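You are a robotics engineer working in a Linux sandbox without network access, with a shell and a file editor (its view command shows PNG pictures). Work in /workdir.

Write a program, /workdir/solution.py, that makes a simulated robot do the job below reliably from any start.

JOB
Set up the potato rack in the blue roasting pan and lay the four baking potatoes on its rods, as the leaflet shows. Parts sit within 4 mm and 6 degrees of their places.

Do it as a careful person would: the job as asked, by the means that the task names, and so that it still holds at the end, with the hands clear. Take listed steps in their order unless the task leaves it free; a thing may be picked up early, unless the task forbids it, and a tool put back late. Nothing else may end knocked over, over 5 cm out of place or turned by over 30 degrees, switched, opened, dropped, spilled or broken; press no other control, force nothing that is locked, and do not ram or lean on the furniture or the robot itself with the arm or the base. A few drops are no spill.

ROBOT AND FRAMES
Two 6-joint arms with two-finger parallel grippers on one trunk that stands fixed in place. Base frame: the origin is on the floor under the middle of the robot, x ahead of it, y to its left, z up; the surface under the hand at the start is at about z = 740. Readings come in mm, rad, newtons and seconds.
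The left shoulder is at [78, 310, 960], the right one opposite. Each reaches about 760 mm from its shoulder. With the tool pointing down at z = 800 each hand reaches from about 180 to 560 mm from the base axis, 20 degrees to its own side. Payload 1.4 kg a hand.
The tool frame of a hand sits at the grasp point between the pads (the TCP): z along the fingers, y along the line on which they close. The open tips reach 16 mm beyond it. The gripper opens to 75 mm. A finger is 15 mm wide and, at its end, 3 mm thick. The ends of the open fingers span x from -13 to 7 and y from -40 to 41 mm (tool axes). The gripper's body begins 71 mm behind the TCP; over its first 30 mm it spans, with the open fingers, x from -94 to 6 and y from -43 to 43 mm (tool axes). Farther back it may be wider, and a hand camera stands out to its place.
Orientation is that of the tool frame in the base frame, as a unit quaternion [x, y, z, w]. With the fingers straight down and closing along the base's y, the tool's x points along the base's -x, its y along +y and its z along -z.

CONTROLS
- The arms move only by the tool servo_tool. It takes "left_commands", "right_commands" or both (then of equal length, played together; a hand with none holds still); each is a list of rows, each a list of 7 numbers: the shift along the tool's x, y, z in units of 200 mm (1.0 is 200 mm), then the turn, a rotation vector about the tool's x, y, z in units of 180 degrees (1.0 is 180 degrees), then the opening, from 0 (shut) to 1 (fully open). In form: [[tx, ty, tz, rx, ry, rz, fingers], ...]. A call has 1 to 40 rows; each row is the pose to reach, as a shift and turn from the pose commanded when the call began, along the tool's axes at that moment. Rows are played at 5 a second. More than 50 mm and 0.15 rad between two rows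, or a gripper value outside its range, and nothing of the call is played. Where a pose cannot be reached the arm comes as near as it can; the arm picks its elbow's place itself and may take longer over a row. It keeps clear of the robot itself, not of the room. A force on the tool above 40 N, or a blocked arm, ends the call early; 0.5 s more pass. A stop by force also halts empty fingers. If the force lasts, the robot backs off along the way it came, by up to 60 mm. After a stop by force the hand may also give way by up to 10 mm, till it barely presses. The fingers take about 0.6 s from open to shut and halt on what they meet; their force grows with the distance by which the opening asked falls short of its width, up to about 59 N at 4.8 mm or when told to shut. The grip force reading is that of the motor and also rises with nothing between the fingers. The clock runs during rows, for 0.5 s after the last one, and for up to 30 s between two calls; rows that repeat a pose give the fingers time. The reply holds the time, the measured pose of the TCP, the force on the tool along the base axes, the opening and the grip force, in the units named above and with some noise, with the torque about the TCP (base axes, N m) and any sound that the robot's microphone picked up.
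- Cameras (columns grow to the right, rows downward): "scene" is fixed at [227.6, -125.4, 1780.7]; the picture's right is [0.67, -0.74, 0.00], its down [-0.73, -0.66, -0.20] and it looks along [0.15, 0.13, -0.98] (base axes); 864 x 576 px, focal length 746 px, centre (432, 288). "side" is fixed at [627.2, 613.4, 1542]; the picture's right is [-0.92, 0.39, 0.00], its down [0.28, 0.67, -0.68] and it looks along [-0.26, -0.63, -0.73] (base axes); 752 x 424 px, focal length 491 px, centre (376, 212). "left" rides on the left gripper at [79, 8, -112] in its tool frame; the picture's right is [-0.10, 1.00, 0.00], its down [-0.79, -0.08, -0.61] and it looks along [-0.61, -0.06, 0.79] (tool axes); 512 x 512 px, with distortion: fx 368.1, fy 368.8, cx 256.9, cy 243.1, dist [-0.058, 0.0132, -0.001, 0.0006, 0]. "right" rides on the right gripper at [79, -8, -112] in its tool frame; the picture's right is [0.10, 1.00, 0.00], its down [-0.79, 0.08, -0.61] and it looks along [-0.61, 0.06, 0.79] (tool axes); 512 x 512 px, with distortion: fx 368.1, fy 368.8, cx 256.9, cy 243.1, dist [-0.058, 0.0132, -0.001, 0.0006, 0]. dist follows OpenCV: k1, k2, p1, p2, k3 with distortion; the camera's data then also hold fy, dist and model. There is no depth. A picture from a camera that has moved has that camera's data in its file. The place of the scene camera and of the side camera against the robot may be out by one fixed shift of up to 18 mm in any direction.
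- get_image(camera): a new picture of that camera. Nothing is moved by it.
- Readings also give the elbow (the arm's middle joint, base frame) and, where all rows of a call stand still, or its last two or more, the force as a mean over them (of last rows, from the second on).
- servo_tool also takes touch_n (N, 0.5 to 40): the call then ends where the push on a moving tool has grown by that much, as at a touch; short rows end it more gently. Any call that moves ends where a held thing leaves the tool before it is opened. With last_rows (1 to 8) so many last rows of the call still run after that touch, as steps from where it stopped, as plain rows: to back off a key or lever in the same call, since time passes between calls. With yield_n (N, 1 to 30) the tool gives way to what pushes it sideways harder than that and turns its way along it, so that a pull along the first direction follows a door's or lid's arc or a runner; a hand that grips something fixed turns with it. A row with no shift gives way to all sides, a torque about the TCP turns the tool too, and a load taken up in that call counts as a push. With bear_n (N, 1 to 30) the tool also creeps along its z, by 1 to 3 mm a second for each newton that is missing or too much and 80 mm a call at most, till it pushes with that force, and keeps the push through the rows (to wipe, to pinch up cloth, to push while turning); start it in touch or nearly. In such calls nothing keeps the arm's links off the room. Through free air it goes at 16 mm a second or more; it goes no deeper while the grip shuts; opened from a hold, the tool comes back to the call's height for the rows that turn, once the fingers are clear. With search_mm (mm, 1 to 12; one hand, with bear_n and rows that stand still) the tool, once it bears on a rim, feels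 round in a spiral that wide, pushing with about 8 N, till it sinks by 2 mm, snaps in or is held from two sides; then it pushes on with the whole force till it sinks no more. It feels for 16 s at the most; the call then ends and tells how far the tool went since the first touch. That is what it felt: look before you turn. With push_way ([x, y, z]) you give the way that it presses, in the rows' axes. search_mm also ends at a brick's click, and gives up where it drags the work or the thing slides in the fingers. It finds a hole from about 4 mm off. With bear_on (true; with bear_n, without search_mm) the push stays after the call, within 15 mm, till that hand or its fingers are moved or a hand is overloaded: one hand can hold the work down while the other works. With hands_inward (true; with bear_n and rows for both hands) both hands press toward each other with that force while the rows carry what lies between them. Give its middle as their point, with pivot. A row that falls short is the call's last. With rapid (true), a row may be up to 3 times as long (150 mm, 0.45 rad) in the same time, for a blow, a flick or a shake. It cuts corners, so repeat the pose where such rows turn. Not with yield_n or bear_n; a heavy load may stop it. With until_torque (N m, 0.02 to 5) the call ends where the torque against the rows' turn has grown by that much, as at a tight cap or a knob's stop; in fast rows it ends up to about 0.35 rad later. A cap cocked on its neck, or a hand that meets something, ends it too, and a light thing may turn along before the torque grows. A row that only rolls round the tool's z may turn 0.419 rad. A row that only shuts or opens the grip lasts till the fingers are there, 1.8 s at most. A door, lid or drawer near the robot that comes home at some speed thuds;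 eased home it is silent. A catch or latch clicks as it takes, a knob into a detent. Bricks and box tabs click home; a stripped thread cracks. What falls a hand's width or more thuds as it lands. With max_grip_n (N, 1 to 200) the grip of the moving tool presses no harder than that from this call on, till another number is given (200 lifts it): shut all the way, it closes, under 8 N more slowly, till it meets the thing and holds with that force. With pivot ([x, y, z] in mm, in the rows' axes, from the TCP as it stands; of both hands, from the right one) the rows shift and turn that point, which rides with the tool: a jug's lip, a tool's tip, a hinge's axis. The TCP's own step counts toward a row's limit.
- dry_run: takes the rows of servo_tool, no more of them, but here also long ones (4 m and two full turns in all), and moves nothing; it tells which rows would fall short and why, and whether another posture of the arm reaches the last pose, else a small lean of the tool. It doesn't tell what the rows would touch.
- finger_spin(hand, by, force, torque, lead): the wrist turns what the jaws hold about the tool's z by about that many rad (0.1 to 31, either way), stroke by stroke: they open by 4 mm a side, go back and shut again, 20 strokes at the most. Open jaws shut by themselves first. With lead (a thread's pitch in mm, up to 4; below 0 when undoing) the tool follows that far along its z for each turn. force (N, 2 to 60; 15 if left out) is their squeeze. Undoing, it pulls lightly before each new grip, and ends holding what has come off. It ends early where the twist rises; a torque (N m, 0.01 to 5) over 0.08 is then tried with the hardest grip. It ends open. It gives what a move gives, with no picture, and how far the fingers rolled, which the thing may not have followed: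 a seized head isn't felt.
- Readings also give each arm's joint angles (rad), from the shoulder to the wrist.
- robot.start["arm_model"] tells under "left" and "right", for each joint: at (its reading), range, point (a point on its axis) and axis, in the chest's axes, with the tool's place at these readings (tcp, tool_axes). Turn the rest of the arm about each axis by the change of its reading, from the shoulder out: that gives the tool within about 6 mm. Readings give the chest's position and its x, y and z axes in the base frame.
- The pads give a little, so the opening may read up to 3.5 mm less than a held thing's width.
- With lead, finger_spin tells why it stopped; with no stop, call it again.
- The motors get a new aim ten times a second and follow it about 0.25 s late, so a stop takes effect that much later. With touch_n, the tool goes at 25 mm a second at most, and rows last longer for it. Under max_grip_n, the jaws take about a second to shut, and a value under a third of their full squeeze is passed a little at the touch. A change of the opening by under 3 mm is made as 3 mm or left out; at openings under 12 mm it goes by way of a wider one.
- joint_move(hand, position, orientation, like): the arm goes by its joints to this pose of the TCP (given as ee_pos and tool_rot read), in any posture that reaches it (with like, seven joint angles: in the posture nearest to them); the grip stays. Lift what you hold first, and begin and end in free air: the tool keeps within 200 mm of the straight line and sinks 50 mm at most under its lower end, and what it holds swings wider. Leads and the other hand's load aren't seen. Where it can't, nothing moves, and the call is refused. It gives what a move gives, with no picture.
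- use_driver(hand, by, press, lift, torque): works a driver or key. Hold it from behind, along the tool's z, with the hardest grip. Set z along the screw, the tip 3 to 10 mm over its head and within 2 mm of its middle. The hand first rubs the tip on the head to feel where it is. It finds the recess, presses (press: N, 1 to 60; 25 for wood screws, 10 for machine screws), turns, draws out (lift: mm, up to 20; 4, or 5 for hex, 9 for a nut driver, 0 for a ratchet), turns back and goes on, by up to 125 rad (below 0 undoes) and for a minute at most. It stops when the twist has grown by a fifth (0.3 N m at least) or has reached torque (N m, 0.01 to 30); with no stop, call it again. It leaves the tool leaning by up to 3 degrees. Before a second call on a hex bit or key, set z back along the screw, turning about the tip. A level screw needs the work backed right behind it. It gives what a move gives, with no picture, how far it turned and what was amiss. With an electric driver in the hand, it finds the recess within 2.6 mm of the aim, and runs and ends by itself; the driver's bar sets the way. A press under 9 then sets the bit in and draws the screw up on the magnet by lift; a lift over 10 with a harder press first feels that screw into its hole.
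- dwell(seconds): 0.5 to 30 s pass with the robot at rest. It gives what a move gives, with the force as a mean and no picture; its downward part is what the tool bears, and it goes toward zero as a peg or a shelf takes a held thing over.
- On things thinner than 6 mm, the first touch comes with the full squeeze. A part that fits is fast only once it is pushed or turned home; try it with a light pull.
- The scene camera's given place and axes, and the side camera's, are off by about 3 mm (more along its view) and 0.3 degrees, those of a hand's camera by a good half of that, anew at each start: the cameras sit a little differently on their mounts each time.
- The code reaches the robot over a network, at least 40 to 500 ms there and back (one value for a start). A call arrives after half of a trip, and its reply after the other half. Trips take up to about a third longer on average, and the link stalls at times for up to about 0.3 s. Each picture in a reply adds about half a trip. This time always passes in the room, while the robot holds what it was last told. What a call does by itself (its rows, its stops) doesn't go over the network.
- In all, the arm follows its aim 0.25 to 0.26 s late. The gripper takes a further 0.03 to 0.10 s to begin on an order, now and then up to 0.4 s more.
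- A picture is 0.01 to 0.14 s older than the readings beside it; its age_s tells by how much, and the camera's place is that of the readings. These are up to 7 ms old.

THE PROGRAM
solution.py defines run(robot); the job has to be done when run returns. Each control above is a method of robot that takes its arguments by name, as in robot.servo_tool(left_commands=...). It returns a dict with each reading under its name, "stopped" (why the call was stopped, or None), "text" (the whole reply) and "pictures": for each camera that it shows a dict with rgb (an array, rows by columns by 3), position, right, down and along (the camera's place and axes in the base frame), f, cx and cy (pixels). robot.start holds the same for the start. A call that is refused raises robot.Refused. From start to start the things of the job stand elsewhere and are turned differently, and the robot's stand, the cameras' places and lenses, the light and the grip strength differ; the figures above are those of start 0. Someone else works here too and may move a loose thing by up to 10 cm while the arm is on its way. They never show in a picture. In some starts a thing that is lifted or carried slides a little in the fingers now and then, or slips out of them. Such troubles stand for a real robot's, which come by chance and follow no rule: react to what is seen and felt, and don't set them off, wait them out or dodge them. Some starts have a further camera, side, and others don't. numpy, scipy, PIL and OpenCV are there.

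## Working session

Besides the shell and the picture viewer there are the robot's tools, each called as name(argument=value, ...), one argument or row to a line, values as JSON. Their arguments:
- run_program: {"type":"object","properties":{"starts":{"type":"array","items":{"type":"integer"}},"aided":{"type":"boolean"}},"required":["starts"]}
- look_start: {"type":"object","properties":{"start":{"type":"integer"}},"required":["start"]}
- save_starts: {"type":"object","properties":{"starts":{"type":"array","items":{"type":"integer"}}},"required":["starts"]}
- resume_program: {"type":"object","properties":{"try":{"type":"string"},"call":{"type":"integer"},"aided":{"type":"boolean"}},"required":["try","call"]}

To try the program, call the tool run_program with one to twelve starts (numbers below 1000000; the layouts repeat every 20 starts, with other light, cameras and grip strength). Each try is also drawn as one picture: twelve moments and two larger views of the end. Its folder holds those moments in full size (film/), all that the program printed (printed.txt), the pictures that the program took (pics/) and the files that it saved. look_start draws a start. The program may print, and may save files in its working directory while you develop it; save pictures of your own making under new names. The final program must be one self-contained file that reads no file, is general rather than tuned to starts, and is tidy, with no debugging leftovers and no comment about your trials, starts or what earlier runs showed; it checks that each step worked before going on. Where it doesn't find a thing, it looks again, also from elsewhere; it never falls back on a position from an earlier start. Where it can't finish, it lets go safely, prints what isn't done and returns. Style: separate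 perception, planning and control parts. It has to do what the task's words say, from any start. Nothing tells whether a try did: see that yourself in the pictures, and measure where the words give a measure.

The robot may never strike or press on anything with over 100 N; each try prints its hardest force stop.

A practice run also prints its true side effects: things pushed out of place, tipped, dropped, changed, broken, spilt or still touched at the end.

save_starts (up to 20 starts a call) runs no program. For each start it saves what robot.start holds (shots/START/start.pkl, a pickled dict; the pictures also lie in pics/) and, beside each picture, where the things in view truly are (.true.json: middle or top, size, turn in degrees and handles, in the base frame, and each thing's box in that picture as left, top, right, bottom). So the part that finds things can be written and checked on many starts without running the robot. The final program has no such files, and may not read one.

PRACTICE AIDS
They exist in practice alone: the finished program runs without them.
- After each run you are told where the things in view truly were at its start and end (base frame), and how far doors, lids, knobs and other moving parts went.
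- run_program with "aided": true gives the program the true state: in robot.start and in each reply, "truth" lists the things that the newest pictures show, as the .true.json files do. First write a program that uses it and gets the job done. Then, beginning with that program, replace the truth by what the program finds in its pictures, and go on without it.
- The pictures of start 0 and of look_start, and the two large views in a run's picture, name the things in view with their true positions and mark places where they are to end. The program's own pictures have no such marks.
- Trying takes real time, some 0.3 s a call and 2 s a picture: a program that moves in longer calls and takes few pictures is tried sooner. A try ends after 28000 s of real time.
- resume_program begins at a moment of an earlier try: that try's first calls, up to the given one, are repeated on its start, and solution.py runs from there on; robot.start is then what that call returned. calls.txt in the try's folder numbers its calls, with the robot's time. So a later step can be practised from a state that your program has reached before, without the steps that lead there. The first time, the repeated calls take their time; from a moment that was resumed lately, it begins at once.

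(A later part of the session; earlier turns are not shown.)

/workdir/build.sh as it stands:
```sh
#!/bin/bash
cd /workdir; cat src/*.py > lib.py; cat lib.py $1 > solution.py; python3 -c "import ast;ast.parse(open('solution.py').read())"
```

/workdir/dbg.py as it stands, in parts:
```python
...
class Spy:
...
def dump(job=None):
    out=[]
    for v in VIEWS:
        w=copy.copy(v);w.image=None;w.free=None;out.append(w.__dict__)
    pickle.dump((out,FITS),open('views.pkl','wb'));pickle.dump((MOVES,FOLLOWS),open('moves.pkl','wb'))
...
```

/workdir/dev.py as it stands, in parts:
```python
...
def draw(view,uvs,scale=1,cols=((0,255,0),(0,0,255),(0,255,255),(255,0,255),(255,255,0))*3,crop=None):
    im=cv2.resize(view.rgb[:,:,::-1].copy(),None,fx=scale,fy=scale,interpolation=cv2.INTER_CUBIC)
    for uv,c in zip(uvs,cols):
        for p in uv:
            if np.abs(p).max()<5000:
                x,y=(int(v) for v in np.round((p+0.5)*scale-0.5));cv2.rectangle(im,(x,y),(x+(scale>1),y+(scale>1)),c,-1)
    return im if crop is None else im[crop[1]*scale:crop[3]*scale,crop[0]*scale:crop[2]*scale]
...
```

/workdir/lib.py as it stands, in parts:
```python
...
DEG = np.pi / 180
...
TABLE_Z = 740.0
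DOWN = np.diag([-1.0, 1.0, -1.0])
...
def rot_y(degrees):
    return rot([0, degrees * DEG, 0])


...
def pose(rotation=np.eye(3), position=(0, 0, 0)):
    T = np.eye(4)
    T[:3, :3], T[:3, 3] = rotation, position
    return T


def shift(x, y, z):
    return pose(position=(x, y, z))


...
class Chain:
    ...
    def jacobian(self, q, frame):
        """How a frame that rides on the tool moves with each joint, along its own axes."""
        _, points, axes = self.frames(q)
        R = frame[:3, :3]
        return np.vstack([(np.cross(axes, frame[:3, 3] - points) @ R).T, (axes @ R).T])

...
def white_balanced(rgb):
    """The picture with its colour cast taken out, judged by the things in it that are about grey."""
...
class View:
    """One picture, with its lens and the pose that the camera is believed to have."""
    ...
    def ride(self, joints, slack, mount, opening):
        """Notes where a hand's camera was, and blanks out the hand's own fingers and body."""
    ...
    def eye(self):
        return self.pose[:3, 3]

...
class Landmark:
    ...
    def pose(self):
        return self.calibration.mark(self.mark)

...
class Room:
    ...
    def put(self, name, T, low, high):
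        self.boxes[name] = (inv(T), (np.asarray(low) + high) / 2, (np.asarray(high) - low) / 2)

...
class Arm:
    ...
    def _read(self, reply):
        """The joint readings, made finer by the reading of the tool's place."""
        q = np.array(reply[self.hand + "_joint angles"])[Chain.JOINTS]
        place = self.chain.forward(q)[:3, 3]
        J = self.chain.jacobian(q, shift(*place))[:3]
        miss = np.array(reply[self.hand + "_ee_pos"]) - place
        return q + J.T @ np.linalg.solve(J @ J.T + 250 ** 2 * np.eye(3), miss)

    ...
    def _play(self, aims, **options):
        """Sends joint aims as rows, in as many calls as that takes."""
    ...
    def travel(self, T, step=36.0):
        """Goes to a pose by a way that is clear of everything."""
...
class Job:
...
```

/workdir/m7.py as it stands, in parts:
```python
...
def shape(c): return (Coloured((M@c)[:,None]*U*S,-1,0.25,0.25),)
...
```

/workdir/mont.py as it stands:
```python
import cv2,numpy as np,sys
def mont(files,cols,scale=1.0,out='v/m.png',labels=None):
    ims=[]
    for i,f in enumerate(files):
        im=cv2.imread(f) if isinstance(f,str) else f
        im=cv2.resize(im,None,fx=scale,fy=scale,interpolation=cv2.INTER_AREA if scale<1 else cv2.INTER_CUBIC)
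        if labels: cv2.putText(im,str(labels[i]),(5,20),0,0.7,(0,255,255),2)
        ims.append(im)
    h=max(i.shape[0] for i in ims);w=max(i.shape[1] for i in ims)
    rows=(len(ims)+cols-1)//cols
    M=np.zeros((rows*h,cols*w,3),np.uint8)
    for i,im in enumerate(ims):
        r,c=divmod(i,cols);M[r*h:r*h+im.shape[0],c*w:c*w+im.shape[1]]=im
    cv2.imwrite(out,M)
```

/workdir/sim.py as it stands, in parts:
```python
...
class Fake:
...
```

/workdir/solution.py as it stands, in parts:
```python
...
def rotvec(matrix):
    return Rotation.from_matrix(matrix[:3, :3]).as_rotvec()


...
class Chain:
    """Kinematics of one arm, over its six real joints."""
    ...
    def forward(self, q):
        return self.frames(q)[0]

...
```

```bash
cd /workdir && cat >> dev.py <<'E'
import glob
def rundir(n): return glob.glob(f'runs/{n:03d}_*')[0]
def load_views(n):
    vs,fits=pickle.load(open(rundir(n)+'/views.pkl','rb'));V=[]
    for d in vs:
        v=View.__new__(View);v.__dict__.update(d);v.image=white_balanced(v.rgb);v.free=np.ones(v.rgb.shape[:2],bool)
        if v.joints is not None: v.ride(v.joints,v.slack,v.mount,v.opening)
        V.append(v)
    return V,fits
def overlay(n,idx,scale=1,cols=3,out='v/a.png',crop=None,marks=True):
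    V,F=load_views(n);ims=[]
    for i in idx:
        U=[f[1] for f in F if f[0]==i];M=[f[2] for f in F if f[0]==i]
        ims.append(draw(V[i],[np.vstack(U),np.vstack(M)] if U and marks else [],scale,crop=crop))
    mont(ims,cols,1.0,out,idx)
def follows(n,a=0,b=None):
    M,F=pickle.load(open(rundir(n)+'/moves.pkl','rb'))
    for k,f in list(enumerate(F))[a:b]:
        print(k,f['hand'][0],f['n'],'want',(f['goal']-f['a0'])/DEG,'miss',(f['a1']-f['goal'])/DEG,'aim-r',(f['aim']-f['r1'])/DEG,'droop',f['droop']/DEG)
E
python3 -c "
from dev import *
np.set_printoptions(linewidth=250)
follows(6)
overlay(6,[3,5,7,9,11,12],1,3)
overlay(6,[11,12],3,2,'v/b.png',crop=(150,0,400,300))
"
```

```text
0 l 4 want [ 6.42  0.89  9.44 -9.88 -0.36  6.32] miss [ 0.15  0.4   0.32 -0.35  0.16  0.19] aim-r [ 0.1   0.5   0.23 -0.15 -0.54  0.16] droop [0. 0. 0. 0. 0. 0.]
1 r 3 want [ 4.    0.39 -1.33  1.14 -0.62  3.71] miss [-0.07  0.35  0.02  0.12 -0.05 -0.11] aim-r [ 0.32  0.51 -0.57  0.38 -0.35  0.46] droop [0. 0. 0. 0. 0. 0.]
2 r 14 want [ 55.46  34.74 -41.23  -9.29  -4.73  11.14] miss [ 0.34  0.09 -0.52 -0.13 -0.14  0.26] aim-r [-0.05  0.57 -0.05 -0.44 -0.19  0.16] droop [ 0.04 -0.23 -0.01 -0.07  0.03  0.07]
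3 r 4 want [ 3.01  4.52 -5.68  4.26  1.44 -5.92] miss [-0.06 -0.13 -0.13  0.47  0.34  0.1 ] aim-r [ 0.15  0.75 -0.13  0.04  0.19 -0.55] droop [-0.16 -0.29  0.29  0.01  0.14 -0.09]
4 r 8 want [ -0.47   6.3   -5.21   2.79  -7.81 -34.96] miss [-0.1  -0.43  0.71 -0.05 -0.09  0.06] aim-r [-0.24  1.12 -0.89  0.28 -0.38 -0.57] droop [-0.12 -0.21  0.37 -0.27 -0.07 -0.15]
5 r 12 want [  2.32  -3.74  18.4  -32.16  16.07  66.02] miss [ 0.13  0.11 -0.17  0.04  0.22 -0.34] aim-r [ 0.05 -0.93  0.67 -0.78  0.17  0.5 ] droop [-0.04  0.05 -0.06 -0.24 -0.02 -0.19]
6 r 13 want [  8.43   5.74 -11.07  19.9  -20.06 -63.21] miss [-0.08  0.14 -0.27  0.37 -0.23 -0.  ] aim-r [ 0.19  0.76 -0.23 -0.13 -0.32 -0.34] droop [-0.14  0.    0.05 -0.26 -0.15  0.01]
7 r 5 want [  0.19   3.2    6.48 -10.13   0.16   0.22] miss [-0.15  0.05  0.01 -0.24 -0.16  0.18] aim-r [ 0.27  0.77  0.75 -0.75  0.53  0.18] droop [-0.09 -0.08  0.21 -0.48 -0.01  0.01]
8 r 5 want [ 0.   -3.45 -5.2   8.65  0.    0.  ] miss [-0.    0.33  0.67 -0.36 -0.   -0.07] aim-r [ 0.02 -1.34 -1.02  0.52  0.02 -0.02] droop [-0.09 -0.11  0.2  -0.34 -0.01 -0.1 ]
9 r 18 want [-19.42  10.07 -21.24   1.5   24.89  77.82] miss [-0.02  0.35 -0.48 -0.23  0.05 -0.23] aim-r [-0.33  0.24 -0.27 -0.37  0.34  0.48] droop [-0.09 -0.31 -0.2  -0.12 -0.01 -0.1 ]
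10 r 3 want [ 0.08 -0.01  6.26 -6.71 -0.08  0.24] miss [-0.05 -0.16  1.66 -0.38 -0.4  -0.01] aim-r [ 0.19  0.58 -1.02 -0.09 -0.01  0.41] droop [-0.08 -0.52  0.09  0.03 -0.04  0.04]
11 r 1 want [ 0.    0.   -1.15  0.    0.   -0.17] miss [ 0.    0.   -0.74  0.77  0.01 -0.08] aim-r [-0.02 -0.44 -0.72 -0.51  0.11 -0.22] droop [-0.07 -0.52 -0.91  0.25  0.22  0.05]
12 r 1 want [ 0.    0.55 -0.3   0.    0.    0.  ] miss [ 0.   -0.55  0.64 -0.53  0.05  0.  ] aim-r [ 0.02  1.   -1.75  0.85  0.17  0.04] droop [-0.07 -0.52 -0.46  0.25  0.22  0.1 ]
13 r 1 want [ 0.    0.32  0.    0.   -0.18  0.  ] miss [0.   0.05 0.19 0.47 0.01 0.  ] aim-r [-0.11  0.45 -0.76 -0.21 -0.2   0.09] droop [-0.07 -0.52 -0.46  0.25  0.22  0.1 ]
14 r 1 want [ 0.    0.22 -0.76  0.    0.    0.  ] miss [ 0.    0.37 -0.75  0.4   0.01  0.  ] aim-r [-0.12  0.05 -0.27 -0.14  0.11  0.09] droop [-0.07 -0.48 -0.46  0.25  0.21  0.1 ]
15 r 4 want [0.   2.06 0.   0.   0.   0.  ] miss [ 0.   -1.38  0.5  -0.27  0.01  0.  ] aim-r [-0.08  1.58 -0.61  0.59  0.19  0.08] droop [-0.07 -0.7  -0.02  0.25  0.21  0.1 ]
16 r 4 want [-0.   -0.49 -8.14  8.63 -0.   -0.  ] miss [ 0.   -0.08  0.83  0.21  0.    0.  ] aim-r [-0.06  0.28 -1.4   0.55  0.17  0.11] droop [-0.07 -0.7  -0.02  0.25  0.21  0.1 ]
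```

View /workdir/v/a.png

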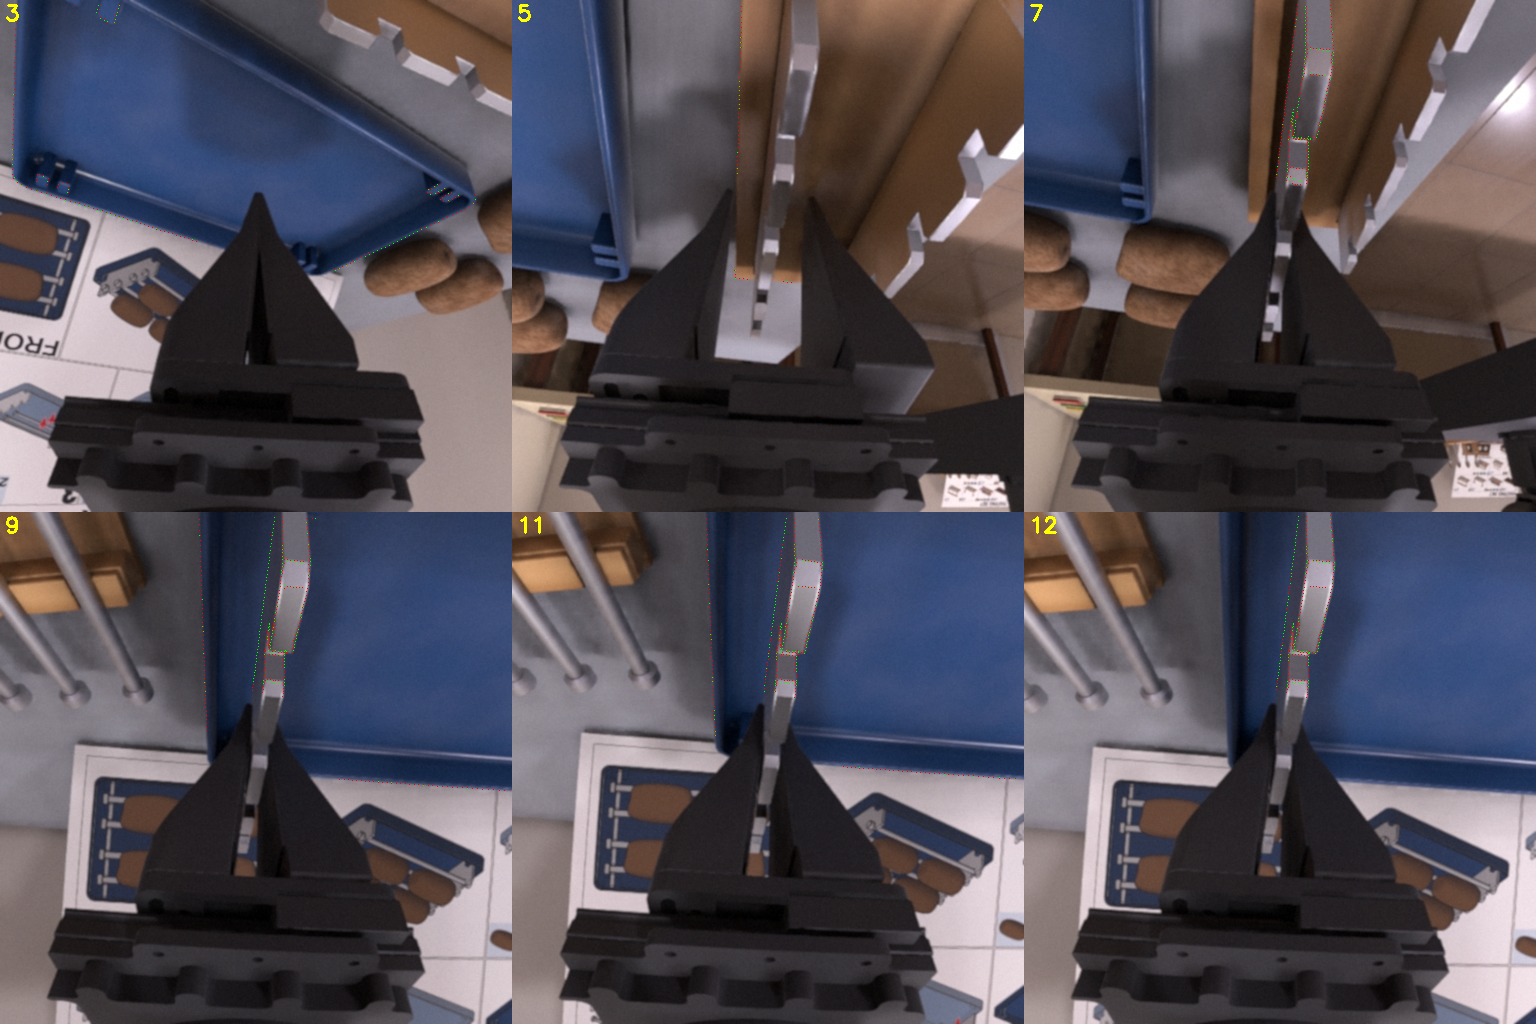

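View /workdir/v/b.png

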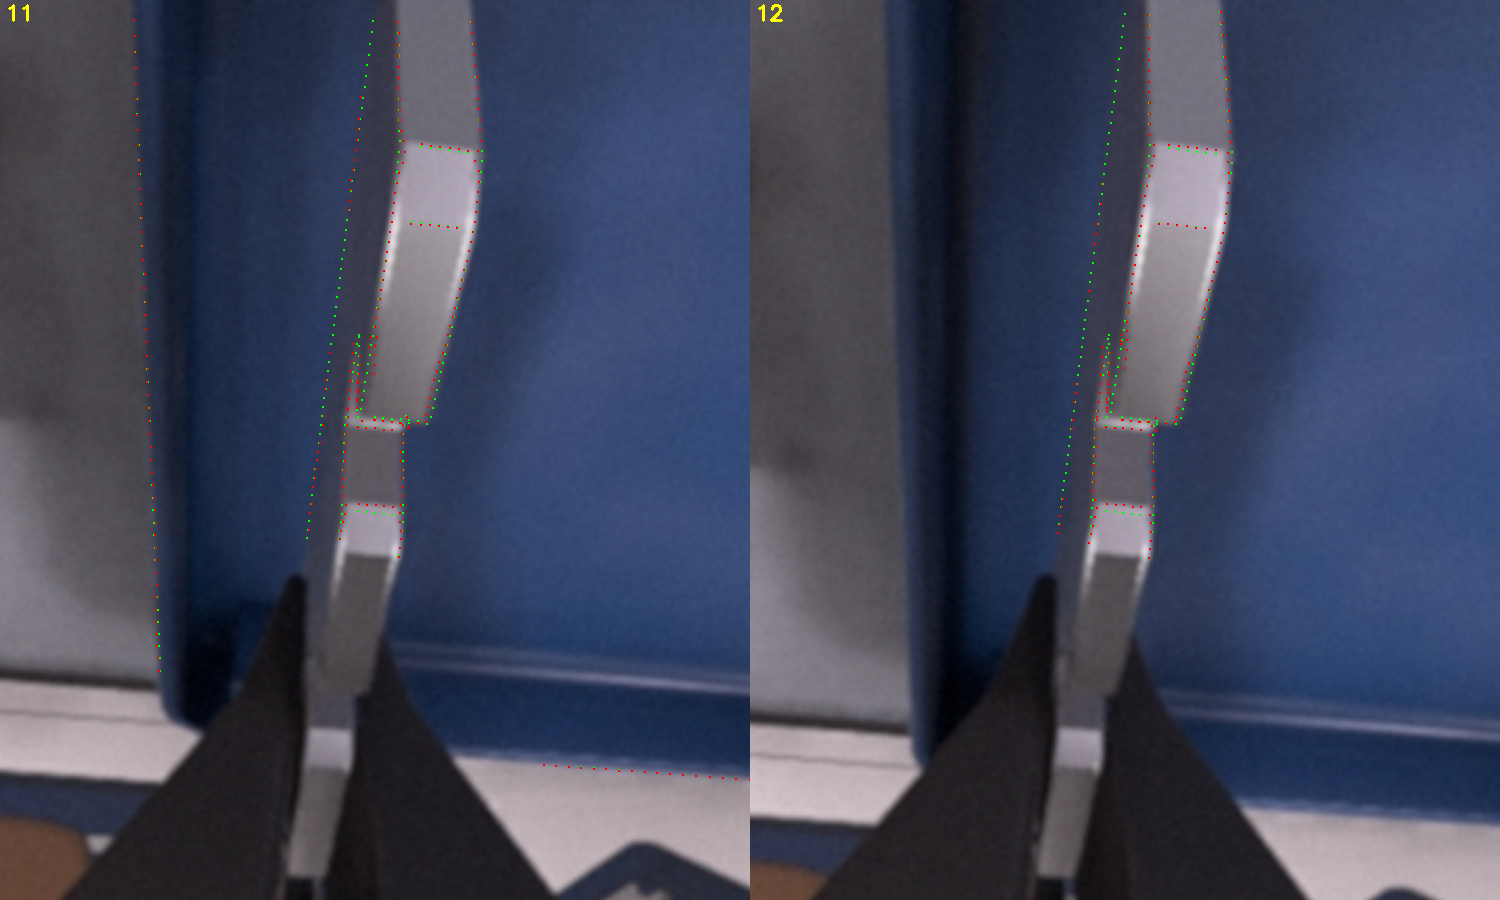

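```bash
cd /workdir && python3 -c "
from dev import *
np.set_printoptions(linewidth=250)
M,F=pickle.load(open(rundir(6)+'/moves.pkl','rb'))
st=pickle.load(open('shots/1/start.pkl','rb'));ch=Chain(st,'right')
print(ch.range/DEG)
for k,f in enumerate(F):
  if k>0: print(k,'aim',f['aim']/DEG,'read',f['r1']/DEG,'cart',(ch.forward(f['r1'])[:3,3]-ch.forward(f['aim'])[:3,3]), rotvec(ch.forward(f['r1'])@inv(ch.forward(f['aim'])))/DEG)
for n,kw,r in M[-8:]: print(n,len(kw['right_commands']),r['time'],r['right_joint angles'],r['right_contact_force'],r['right_ft_torque'],r['right_ee_pos'])
print(M[-2][2]['text'])
"; cat runs/006_start1/calls.txt | cut -c1-150 | tail -22; cat runs/004_start5/solution.py | tail -40; cut -c1-200 runs/004_start5/printed.txt | head -70
```

```text
[[-148.  173.]
 [ -88.  118.]
 [   2.  175.]
 [ -88.   88.]
 [   2.  178.]
 [-118.  118.]]
1 aim [-27.57   6.94 102.18  71.73  89.54 -27.56] read [-27.89   6.43 102.76  71.35  89.89 -28.02] cart [-2.15 -1.99 -0.12] [-0.45 -0.12  0.15]
2 aim [ 27.86  41.84  60.96  61.41  84.83 -16.46] read [ 27.91  41.26  61.01  61.84  85.03 -16.61] cart [-1.31 -1.02  4.1 ] [-0.16 -0.2   0.14]
3 aim [ 31.01  46.39  55.09  66.65  87.12 -23.06] read [ 30.86  45.64  55.22  66.61  86.93 -22.52] cart [ 0.25 -0.19  5.27] [ 0.59 -0.38 -0.64]
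4 aim [ 29.74  52.64  49.83  69.62  78.53 -57.98] read [ 29.98  51.52  50.72  69.34  78.91 -57.41] cart [-1.77  0.3   5.19] [-0.06 -0.49 -0.37]
5 aim [32.73 46.87 69.76 36.34 95.46  8.92] read [32.68 47.79 69.09 37.12 95.29  8.42] cart [-1.21 -1.19 -5.5 ] [-0.65  0.87  0.47]
6 aim [ 41.22  54.51  57.56  57.    74.58 -55.23] read [ 41.03  53.75  57.79  57.13  74.9  -54.89] cart [ 1.49 -2.    5.26] [ 0.02 -0.4  -0.57]
7 aim [ 41.35  57.77  65.15  45.96  75.53 -54.19] read [ 41.08  57.    64.41  46.71  75.   -54.37] cart [3.32 1.72 9.72] [ 0.9  -0.3   0.01]
8 aim [ 40.94  52.37  59.11  55.3   75.02 -54.62] read [ 40.92  53.71  60.12  54.78  75.   -54.6 ] cart [ -4.25  -3.81 -16.05] [-1.19  1.41 -0.03]
9 aim [ 21.05  64.48  38.13  55.62 100.33  23.57] read [ 21.38  64.23  38.4   55.99 100.    23.09] cart [-3.45  2.77  0.48] [-0.05  0.5   0.89]
10 aim [21.85 64.89 44.89 48.91 99.41 23.72] read [21.66 64.3  45.92 49.01 99.43 23.31] cart [-2.71 -3.4   0.02] [-0.37  0.5   0.18]
11 aim [21.58 63.84 43.16 49.38 99.64 22.7 ] read [21.6  64.28 43.88 49.89 99.52 22.92] cart [-6.12 -1.71 -8.6 ] [-0.43  1.6  -0.14]
12 aim [21.53 65.28 42.56 50.15 99.74 23.02] read [21.52 64.29 44.31 49.3  99.57 22.98] cart [-1.81 -0.38  0.9 ] [ 0.16 -0.03  0.08]
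13 aim [21.43 65.29 43.56 49.7  99.11 23.06] read [21.55 64.84 44.31 49.91 99.31 22.97] cart [-3.12 -0.74  0.15] [-0.39  0.41  0.12]
14 aim [21.48 65.49 42.45 50.16 99.52 23.07] read [21.6  65.44 42.72 50.31 99.41 22.98] cart [-2.08  0.72 -1.08] [-0.07  0.37  0.25]
15 aim [21.49 67.79 42.61 50.61 99.61 23.05] read [21.57 66.21 43.22 50.02 99.42 22.97] cart [ 3.35  2.72 12.05] [ 0.71 -1.37  0.22]
16 aim [21.46 66.07 34.28 59.54 99.57 23.09] read [21.51 65.79 35.68 58.99 99.4  22.98] cart [-2.87 -0.09 -4.2 ] [-0.1   0.6   0.21]
23 19 33.5 [0.374, 1.121, 0.0, 0.67, 0.977, 1.745, 0.403] [-7.7, -2.6, -1.5] [0.02, -0.04, 0.01] [585.7, -106.8, 840.8]
25 4 35.2 [0.379, 1.122, 0.0, 0.801, 0.855, 1.735, 0.407] [1.4, 0.3, -1.5] [0.02, 0.01, -0.02] [580.5, -104.0, 806.5]
27 2 36.4 [0.377, 1.122, 0.0, 0.766, 0.871, 1.737, 0.4] [-2.6, -0.9, -0.9] [0.03, -0.01, 0.0] [586.2, -102.8, 816.7]
28 2 37.4 [0.375, 1.122, 0.0, 0.773, 0.86, 1.738, 0.401] [0.2, -0.1, -1.0] [0.02, 0.0, -0.03] [586.8, -103.5, 814.9]
30 2 38.6 [0.377, 1.131, 0.0, 0.773, 0.871, 1.733, 0.401] [-5.3, -2.6, -1.5] [-0.01, -0.06, 0.01] [582.9, -104.1, 809.0]
31 2 39.5 [0.377, 1.141, 0.0, 0.745, 0.878, 1.735, 0.401] [3.4, 1.8, -1.4] [0.02, 0.04, -0.01] [586.6, -102.3, 811.4]
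33 5 41.3 [0.377, 1.155, 0.0, 0.754, 0.873, 1.735, 0.401] [-0.2, 0.0, 0.8] [-0.05, 0.14, 0.02] [583.7, -103.8, 801.7]
35 5 43.0 [0.375, 1.148, 0.0, 0.623, 1.03, 1.735, 0.401] [-3.9, -0.8, -1.9] [0.02, -0.03, -0.01] [580.3, -105.6, 837.8]
time: 41.3
left_ee_pos: [280.2, 437.4, 955.3]
left_tool_rot: [0.001, 1.0, -0.003, -0.006]
left_contact_force: [0.5, 0.3, 0.6]
left_ft_torque: [0.03, 0.02, -0.02]
left_gripper_width: 0.0
left_grip_force: 38.6
left_joint angles: [-0.478, 0.113, 0.0, 1.805, 1.234, 1.573, -0.48]
left_elbow: [104.3, 323.0, 1222.1]
right_ee_pos: [583.7, -103.8, 801.7]
right_tool_rot: [0.027, 0.98, -0.007, 0.195]
right_contact_force: [-0.2, 0.0, 0.8]
right_ft_torque: [-0.05, 0.14, 0.02]
right_gripper_width: 4.6
right_grip_force: 54.0
right_joint angles: [0.377, 1.155, 0.0, 0.754, 0.873, 1.735, 0.401]
right_elbow: [302.7, -204.0, 1066.1]
right joints allow a turn about the tool's z of: [1.571, -2.443]
chest position: [-0.1, 0.3, 959.9]
chest axes: [[1.0, 0.0, 0.0], [0.0, 1.0, 0.0], [0.0, 0.0, 1.0]]
15 23.6 s servo_tool
16 23.6 s get_image
17 25.5 s servo_tool
18 25.6 s get_image
19 26.9 s servo_tool
20 26.9 s get_image
21 28.7 s servo_tool
22 28.8 s get_image
23 33.5 s servo_tool
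24 33.6 s get_image
25 35.2 s servo_tool
26 35.3 s get_image
27 36.4 s servo_tool
28 37.4 s servo_tool
29 37.5 s get_image
30 38.6 s servo_tool
31 39.5 s servo_tool
32 39.6 s get_image
33 41.3 s servo_tool
34 41.4 s get_image
35 43.0 s servo_tool
36 43.1 s get_image
        D=inv(s.cmd)@T; v=rv(D)
        n=max(1,int(np.ceil(max(np.linalg.norm(D[:3,3])/step,np.linalg.norm(v)/astep))))
        return s.play([s.cmd@pose(rot(v*k/n),D[:3,3]*k/n) for k in range(1,n+1)],g,hold,**kw)
    def go(s,T,g=None,hold=2):
        q0,_=s.ch.ik(s.cmd,joints(s.last,s.h)); q1=s.ok(T)
        if q1 is None: return None
        n=1
        while True:
            Ts=[s.ch.fk(q0+(q1-q0)*k/n) for k in range(n+1)]
            if all(np.linalg.norm(a[:3,3]-b[:3,3])<40 and np.linalg.norm(rv(inv(a)@b))<0.13 for a,b in zip(Ts,Ts[1:])): break
            n+=1
        return s.play(Ts[1:],g,hold)
    def jm(s,T):
        r=s.r.joint_move(hand=s.h,position=[float(x) for x in T[:3,3]],orientation=[float(x) for x in Rot.from_matrix(T[:3,:3]).as_quat()])
        s.cmd=T;s.last=r;return r
    def snap(s,tag,cams=None):
        for c in cams or [s.h]:
            r=s.r.get_image(camera=c); LOG.append((tag,c,r,s.last,s.cmd))
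        return r
def save(): pickle.dump(LOG,open('log.pkl','wb'))
def look(P,d,R,h,row=120):
    # tool pose with orientation R such that P is seen at distance d in picture row
    a=np.radians(37.7)+np.arctan((row-243)/368)
    ray=np.array([-np.sin(a),(0.06 if h=='right' else -0.06),np.cos(a)])
    c=np.array([79,-8 if h=='right' else 8,-112])
    return pose(R,np.asarray(P,float)-R@(c+unit(ray)*d))
def run(robot):
    D=[]
    for h,sg in(('right',-1),('left',1)):
        A=Arm(robot,h)
        A.go(pose(DOWN,[400,sg*300,900]))
        T=pose(Ry(-30)@DOWN,[560,sg*130,850]);A.go(T,hold=3)
        q0=A.ok(T)
        seq=[.3,.6,.9,1.2,1.5,1.8,2.1,2.4,2.1,1.8,1.5,1.2,.9,.6,.3,0,-.3,-.6,-.9,-1.2,-1.2,-1.2,2,-2,0]
        for k,a in enumerate(seq):
            u=q0+np.radians(a)*np.array([1,-1,1,-1,1,1])
            r=A.play([A.ch.fk(u)],hold=0 if h=='left' else 1)
            q=joints(r,h);print(h,r['time'],a,np.round(np.degrees(q-q0)*np.array([1,-1,1,-1,1,1]),2),r[h+'_contact_force'],r[h+'_ft_torque'])
        r=robot.dwell(seconds=10);q=joints(r,h);print('dwell',np.round(np.degrees(q-q0)*np.array([1,-1,1,-1,1,1]),2))
        A.go(pose(DOWN,[300,sg*420,950]))
right 6.0 0.3 [ 0.02  0.88  0.75 -0.2  -0.26  0.06] [-1.7, -0.7, 0.6] [0.02, -0.01, -0.02]
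right 7.1 0.6 [0.42 0.88 0.75 0.31 0.25 0.34] [0.6, -0.7, -0.1] [0.01, 0.03, 0.02]
right 8.1 0.9 [0.71 0.88 0.7  0.72 0.42 0.46] [1.8, 0.7, 0.7] [0.0, 0.05, 0.01]
right 9.1 1.2 [0.99 0.88 1.15 1.12 0.83 0.74] [1.3, 0.4, 0.1] [0.02, 0.0, -0.03]
right 10.1 1.5 [1.22 0.88 1.15 1.12 1.05 0.97] [0.3, 0.5, -0.4] [-0.01, 0.02, 0.03]
right 11.1 1.8 [1.63 0.94 1.38 1.4  1.46 1.49] [1.7, 1.4, -0.2] [0.03, 0.0, 0.03]
right 12.1 2.1 [1.91 1.17 1.56 1.52 1.74 1.89] [3.6, 1.0, 0.4] [0.02, 0.04, -0.01]
right 13.1 2.4 [2.08 1.57 2.36 2.32 1.91 1.95] [3.6, 1.2, 0.1] [0.01, 0.04, 0.04]
right 14.1 2.1 [2.08 1.57 2.59 2.21 1.8  2.06] [-0.5, -0.1, -1.2] [-0.04, 0.04, 0.01]
right 15.2 1.8 [1.91 1.57 2.19 1.92 1.8  2.06] [0.2, 0.2, -1.2] [0.01, -0.02, -0.01]
right 16.2 1.5 [1.8  1.57 2.07 1.69 1.8  1.95] [-1.9, -0.6, -0.5] [0.01, -0.01, 0.0]
right 17.2 1.2 [1.68 1.57 2.07 1.69 1.74 1.49] [-1.9, 0.0, -0.8] [0.01, -0.01, -0.03]
right 18.2 0.9 [1.28 1.57 1.56 1.12 1.46 1.49] [-2.4, -0.5, -0.4] [0.02, -0.05, -0.04]
right 19.2 0.6 [0.94 1.46 1.56 1.12 0.83 1.09] [-3.4, -0.6, -0.4] [0.03, -0.03, -0.03]
right 20.2 0.3 [0.71 1.46 1.56 1.12 0.83 0.86] [-1.3, -0.3, -0.9] [0.0, 0.04, 0.0]
right 21.2 0 [0.31 0.88 0.87 0.6  0.31 0.34] [-2.3, -0.2, -0.6] [0.01, 0.0, -0.06]
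right 22.2 -0.3 [ 0.14  0.37  0.18 -0.09  0.14  0.29] [-4.5, -1.4, 0.1] [-0.03, -0.01, -0.03]
right 23.2 -0.6 [-0.27  0.37  0.18 -0.09 -0.26 -0.23] [0.3, 0.4, 0.4] [0.0, 0.03, -0.02]
right 24.3 -0.9 [-0.61 -0.03 -0.05 -0.37 -0.66 -0.63] [-2.9, -0.4, -0.4] [-0.02, -0.03, -0.05]
right 25.3 -1.2 [-0.78 -0.03 -0.05 -0.37 -0.78 -0.86] [-0.4, 0.1, 0.3] [-0.01, -0.01, -0.01]
right 26.3 -1.2 [-0.78 -0.03 -0.05 -0.37 -0.78 -0.86] [-0.6, 1.1, 0.4] [-0.04, 0.01, -0.01]
right 27.3 -1.2 [-0.9  -0.03 -0.05 -0.37 -0.78 -0.86] [0.0, -0.2, 0.9] [0.01, -0.03, -0.04]
right 28.3 2 [1.8  0.88 1.96 1.52 1.63 1.55] [1.4, -0.1, -1.3] [0.04, 0.0, 0.02]
right 29.3 -2 [-1.7  -0.66 -0.51 -0.77 -1.58 -1.32] [-3.3, -0.9, -0.5] [0.01, 0.01, -0.01]
right 30.3 0 [-0.27 -0.66 -0.45 -0.2  -0.15 -0.23] [2.2, 0.7, -0.3] [0.02, -0.01, -0.01]
dwell [-0.21 -0.66 -0.11 -0.2  -0.15 -0.23]
left 50.2 0.3 [ 0.14  0.87  0.67  0.41  0.02 -0.11] [-4.1, 1.8, -0.6] [-0.01, -0.03, -0.02]
left 51.0 0.6 [0.32 0.87 0.73 0.41 0.02 0.35] [-0.3, 1.2, -0.1] [0.03, 0.04, -0.07]
left 51.8 0.9 [0.6  0.93 0.73 0.59 0.42 0.7 ] [3.4, -0.7, 0.6] [-0.01, 0.08, -0.01]
left 52.6 1.2 [0.95 0.93 0.96 0.76 0.82 0.98] [3.2, -0.3, 0.7] [-0.01, 0.03, -0.03]
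left 53.4 1.5 [1.12 0.93 1.13 1.1  0.82 0.98] [1.8, -0.7, 0.1] [-0.01, 0.02, -0.04]
left 54.2 1.8 [1.63 1.05 1.42 1.5  1.34 1.38] [2.8, -0.9, -0.7] [-0.01, 0.01, -0.08]
left 55.1 2.1 [1.92 1.05 1.42 1.5  1.8  1.79] [1.9, -0.6, 0.1] [-0.01, 0.0, -0.06]
left 55.9 2.4 [2.21 1.33 2.05 1.96 2.03 2.19] [2.4, -0.7, -0.7] [0.02, 0.03, -0.02]
left 56.7 2.1 [2.03 1.33 2.05 1.96 1.91 2.07] [1.7, -1.2, -0.7] [0.02, -0.03, -0.03]
left 57.5 1.8 [1.92 1.33 2.16 1.96 1.91 2.07] [1.5, -1.2, 0.4] [0.0, 0.01, 0.02]
left 58.3 1.5 [1.81 1.33 2.05 1.67 1.74 1.67] [-0.2, -0.9, -0.8] [-0.01, -0.05, 0.04]
left 59.1 1.2 [1.52 1.33 2.05 1.79 1.74 1.38] [-0.1, 0.5, -0.1] [0.04, -0.01, 0.0]
left 60.0 0.9 [1.23 1.27 1.42 0.87 1.46 1.38] [-2.2, 0.3, -0.6] [0.04, -0.03, 0.0]
left 60.8 0.6 [0.83 1.27 1.36 0.87 0.94 0.87] [-2.6, -0.1, -0.1] [0.04, -0.02, 0.05]
left 61.6 0.3 [0.55 1.27 1.36 0.87 0.82 0.7 ] [-1.3, 0.3, 0.9] [0.01, 0.02, 0.02]
left 62.4 0 [0.32 1.16 1.36 0.76 0.65 0.18] [-2.6, -0.1, 0.8] [0.03, -0.02, 0.04]
left 63.2 -0.3 [ 0.03  0.76  0.96  0.41  0.25 -0.22] [-3.3, 0.5, -0.4] [-0.01, -0.02, 0.06]
left 64.0 -0.6 [-0.37  0.24  0.16 -0.33 -0.15 -0.33] [-4.6, 1.8, 0.4] [0.02, -0.01, 0.02]
left 64.8 -0.9 [-0.6   0.13  0.16 -0.22 -0.26 -0.45] [-1.5, 1.1, 0.6] [0.02, 0.01, 0.01]
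left 65.6 -1.2 [-1.   -0.33 -0.36 -0.62 -0.78 -0.85] [-2.6, 1.2, 0.7] [-0.03, -0.03, 0.03]
left 66.5 -1.2 [-1.   -0.33 -0.36 -0.62 -0.78 -0.85] [-2.6, 1.8, 0.6] [-0.04, -0.01, 0.05]
left 67.3 -1.2 [-1.   -0.33 -0.36 -0.62 -0.78 -0.85] [-2.3, 1.1, -0.3] [0.04, 0.0, -0.01]
left 68.1 2 [1.81 0.64 1.76 1.67 1.63 1.79] [3.1, -2.0, -0.4] [0.0, 0.03, -0.04]
left 68.9 -2 [-1.69 -0.44 -0.47 -0.9  -1.47 -1.65] [-1.8, 1.4, -0.3] [-0.04, -0.03, 0.03]
left 69.7 0 [-0.37 -0.33  0.04 -0.1  -0.49 -0.33] [3.5, -0.3, -0.5] [0.01, 0.02, -0.04]
dwell [-0.26 -0.33  0.16 -0.1  -0.49 -0.33]
```

```bash
cd /workdir && cat > e2.py <<'E'
def run(robot):
    robot=Spy(robot);job=Job(robot)
    job.room.put("unknown", shift(0, 0, TABLE_Z), (300, -700, 0), (800, 500, 60))
    arm=job.arms['right'];ch=arm.chain;LOG=[]
    def go(tag,aims,**k):
        arm._play(aims,**k);q=arm._read(arm.reply);arm.readings=q;r1=arm.reply
        r=robot.dwell(seconds=1.5);q2=arm._read(r)
        LOG.append((tag,arm.aim.copy(),q,q2,r1['right_contact_force']+r1['right_ft_torque'],r['right_contact_force']+r['right_ft_torque']))
    for T in (pose(rot_y(-20)@DOWN,(585,-110,870)),pose(rot_y(-20)@DOWN,(450,-200,870))):
        arm.travel(T);q0=arm.aim.copy()
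        for k in range(3): go('zero',[q0]*2)
        for k in range(5): go('tiny',[q0+(k%2*2-1)*1e-4]*2)
        for j in (1,2,3):
            e=np.eye(6)[j]*DEG
            for a in (2,-2,2,-2,2,-2,0): go('j%d %g'%(j+1,a),[q0+a*e]*2)
            for a in np.arange(0.3,2.5,.3): go('j%d %g'%(j+1,a),[q0+a*e]*2)
            go('back',[q0]*2)
    pickle.dump(LOG,open('log.pkl','wb'))
E
cat dbg.py e2.py > extra.py; ./build.sh extra.py
```

```text
(no output)
```

run_program(
  starts=[1],
  aided=true,
)

```text
start 1: the program crashed; ended at 0 s after 0 calls; force stops 0; side effects: none; picture: runs/007_start1/film.png
truly, at the start (base frame, mm): roasting pan middle [585.0, 0.0, 754.0], turned -90.0 degrees; notched plate middle [394.0, 27.0, 772.0], turned -80.0 degrees; notched plate middle [441.0, 35.0, 772.0], turned -80.0 degrees; rack rod middle [490.0, -190.0, 762.0], turned 11.0 degrees; rack rod middle [496.0, -223.0, 762.0], turned 11.0 degrees; rack rod middle [502.0, -255.0, 762.0], turned 11.0 degrees; rack rod middle [508.0, -287.0, 762.0], turned 11.0 degrees; baking potato middle [484.0, 190.0, 760.0], turned -6.0 degrees; baking potato middle [486.0, 288.0, 760.0], turned 175.0 degrees; baking potato middle [611.0, 200.0, 760.0], turned -178.0 degrees; baking potato middle [610.0, 278.0, 760.0], turned 7.0 degrees; spacer sleeve middle [430.0, -480.0, 761.0], turned -90.0 degrees; spacer sleeve middle [430.0, -550.0, 761.0], turned -90.0 degrees; ricing disc middle [530.0, -450.0, 761.0], turned -90.0 degrees; disc rest middle [530.0, -450.0, 750.0], turned -90.0 degrees; press plunger middle [530.0, -550.0, 797.0], turned -90.0 degrees
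truly, at the end (base frame, mm): roasting pan middle [585.0, 0.0, 754.0], turned -90.0 degrees; notched plate middle [394.0, 27.0, 772.0], turned -80.0 degrees; notched plate middle [441.0, 35.0, 772.0], turned -80.0 degrees; rack rod middle [490.0, -190.0, 762.0], turned 11.0 degrees; rack rod middle [496.0, -223.0, 762.0], turned 11.0 degrees; rack rod middle [502.0, -255.0, 762.0], turned 11.0 degrees; rack rod middle [508.0, -287.0, 762.0], turned 11.0 degrees; baking potato middle [484.0, 190.0, 760.0], turned -6.0 degrees; baking potato middle [486.0, 288.0, 760.0], turned 175.0 degrees; baking potato middle [611.0, 200.0, 760.0], turned -178.0 degrees; baking potato middle [610.0, 278.0, 760.0], turned 7.0 degrees; spacer sleeve middle [430.0, -480.0, 761.0], turned -90.0 degrees; spacer sleeve middle [430.0, -550.0, 761.0], turned -90.0 degrees; ricing disc middle [530.0, -450.0, 761.0], turned -90.0 degrees; disc rest middle [530.0, -450.0, 750.0], turned -90.0 degrees; press plunger middle [530.0, -550.0, 797.0], turned -90.0 degrees
Traceback (most recent call last):
  File "solution.py", line 1239, in run
    arm.travel(T);q0=arm.aim.copy()
    ~~~~~~~~~~^^^
  File "solution.py", line 1058, in travel
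    raise Trouble("no free way for the %s arm" % self.hand)
<run_path>.Trouble: no free way for the right arm
```

```bash
cd /workdir && python3 -c "
from dev import *
np.set_printoptions(linewidth=250,formatter={'float':lambda x:'%5.2f'%x})
L=pickle.load(open(rundir(7)+'/log.pkl','rb'))
st=pickle.load(open('shots/1/start.pkl','rb'));ch=Chain(st,'right')
p=None
for tag,aim,q,q2,f1,f2 in L:
  if tag=='zero': q0=aim
  J=ch.jacobian(q2,shift(*ch.forward(q2)[:3,3]));J[:3]/=1000
  print('%-8s'%tag,(q-q0)/DEG,(q2-q)[1:4]/DEG,'aim-r',(aim-q2)/DEG,'tau',-J.T@np.array(f2))
"
```

```text
Traceback (most recent call last):
  File "<string>", line 4, in <module>
    L=pickle.load(open(rundir(7)+'/log.pkl','rb'))
                  ~~~~^^^^^^^^^^^^^^^^^^^^^^^^^^^
FileNotFoundError: [Errno 2] No such file or directory: 'runs/007_start1/log.pkl'
```

```bash
cd /workdir && sed -i 's/(585,-110,870)/(580,-110,845)/' e2.py && cat dbg.py e2.py > extra.py; ./build.sh extra.py; cat > simrun.py <<'E'
import sys,runpy,sim
F=sim.Fake(int(sys.argv[1]));F.dwell=lambda seconds:dict(F.r,stopped=None,text='')
runpy.run_path('solution.py')['run'](F)
E
python3 simrun.py 1; rm -f log.pkl
```

```text
(no output)
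```

run_program(
  starts=[1],
  aided=true,
)

```text
start 1: the program ran to its end; ended at 350 s after 226 calls; force stops 0; side effects: none; picture: runs/008_start1/film.png
truly, at the start (base frame, mm): roasting pan middle [585.0, 0.0, 754.0], turned -90.0 degrees; notched plate middle [394.0, 27.0, 772.0], turned -80.0 degrees; notched plate middle [441.0, 35.0, 772.0], turned -80.0 degrees; rack rod middle [490.0, -190.0, 762.0], turned 11.0 degrees; rack rod middle [496.0, -223.0, 762.0], turned 11.0 degrees; rack rod middle [502.0, -255.0, 762.0], turned 11.0 degrees; rack rod middle [508.0, -287.0, 762.0], turned 11.0 degrees; baking potato middle [484.0, 190.0, 760.0], turned -6.0 degrees; baking potato middle [486.0, 288.0, 760.0], turned 175.0 degrees; baking potato middle [611.0, 200.0, 760.0], turned -178.0 degrees; baking potato middle [610.0, 278.0, 760.0], turned 7.0 degrees; spacer sleeve middle [430.0, -480.0, 761.0], turned -90.0 degrees; spacer sleeve middle [430.0, -550.0, 761.0], turned -90.0 degrees; ricing disc middle [530.0, -450.0, 761.0], turned -90.0 degrees; disc rest middle [530.0, -450.0, 750.0], turned -90.0 degrees; press plunger middle [530.0, -550.0, 797.0], turned -90.0 degrees
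truly, at the end (base frame, mm): roasting pan middle [585.0, 0.0, 754.0], turned -90.0 degrees; notched plate middle [394.0, 27.0, 772.0], turned -80.0 degrees; notched plate middle [441.0, 35.0, 772.0], turned -80.0 degrees; rack rod middle [490.0, -190.0, 762.0], turned 11.0 degrees; rack rod middle [496.0, -223.0, 762.0], turned 11.0 degrees; rack rod middle [502.0, -255.0, 762.0], turned 11.0 degrees; rack rod middle [508.0, -287.0, 762.0], turned 11.0 degrees; baking potato middle [484.0, 190.0, 760.0], turned -6.0 degrees; baking potato middle [486.0, 288.0, 760.0], turned 175.0 degrees; baking potato middle [611.0, 200.0, 760.0], turned -178.0 degrees; baking potato middle [610.0, 278.0, 760.0], turned 7.0 degrees; rod rest middle [499.0, -239.0, 751.0], turned -79.0 degrees; plate holder middle [417.0, 31.0, 749.0], turned -80.0 degrees; ricing disc middle [530.0, -450.0, 761.0], turned -90.0 degrees; disc rest middle [530.0, -450.0, 750.0], turned -90.0 degrees; spacer sleeve middle [430.0, -480.0, 761.0], turned -90.0 degrees
```

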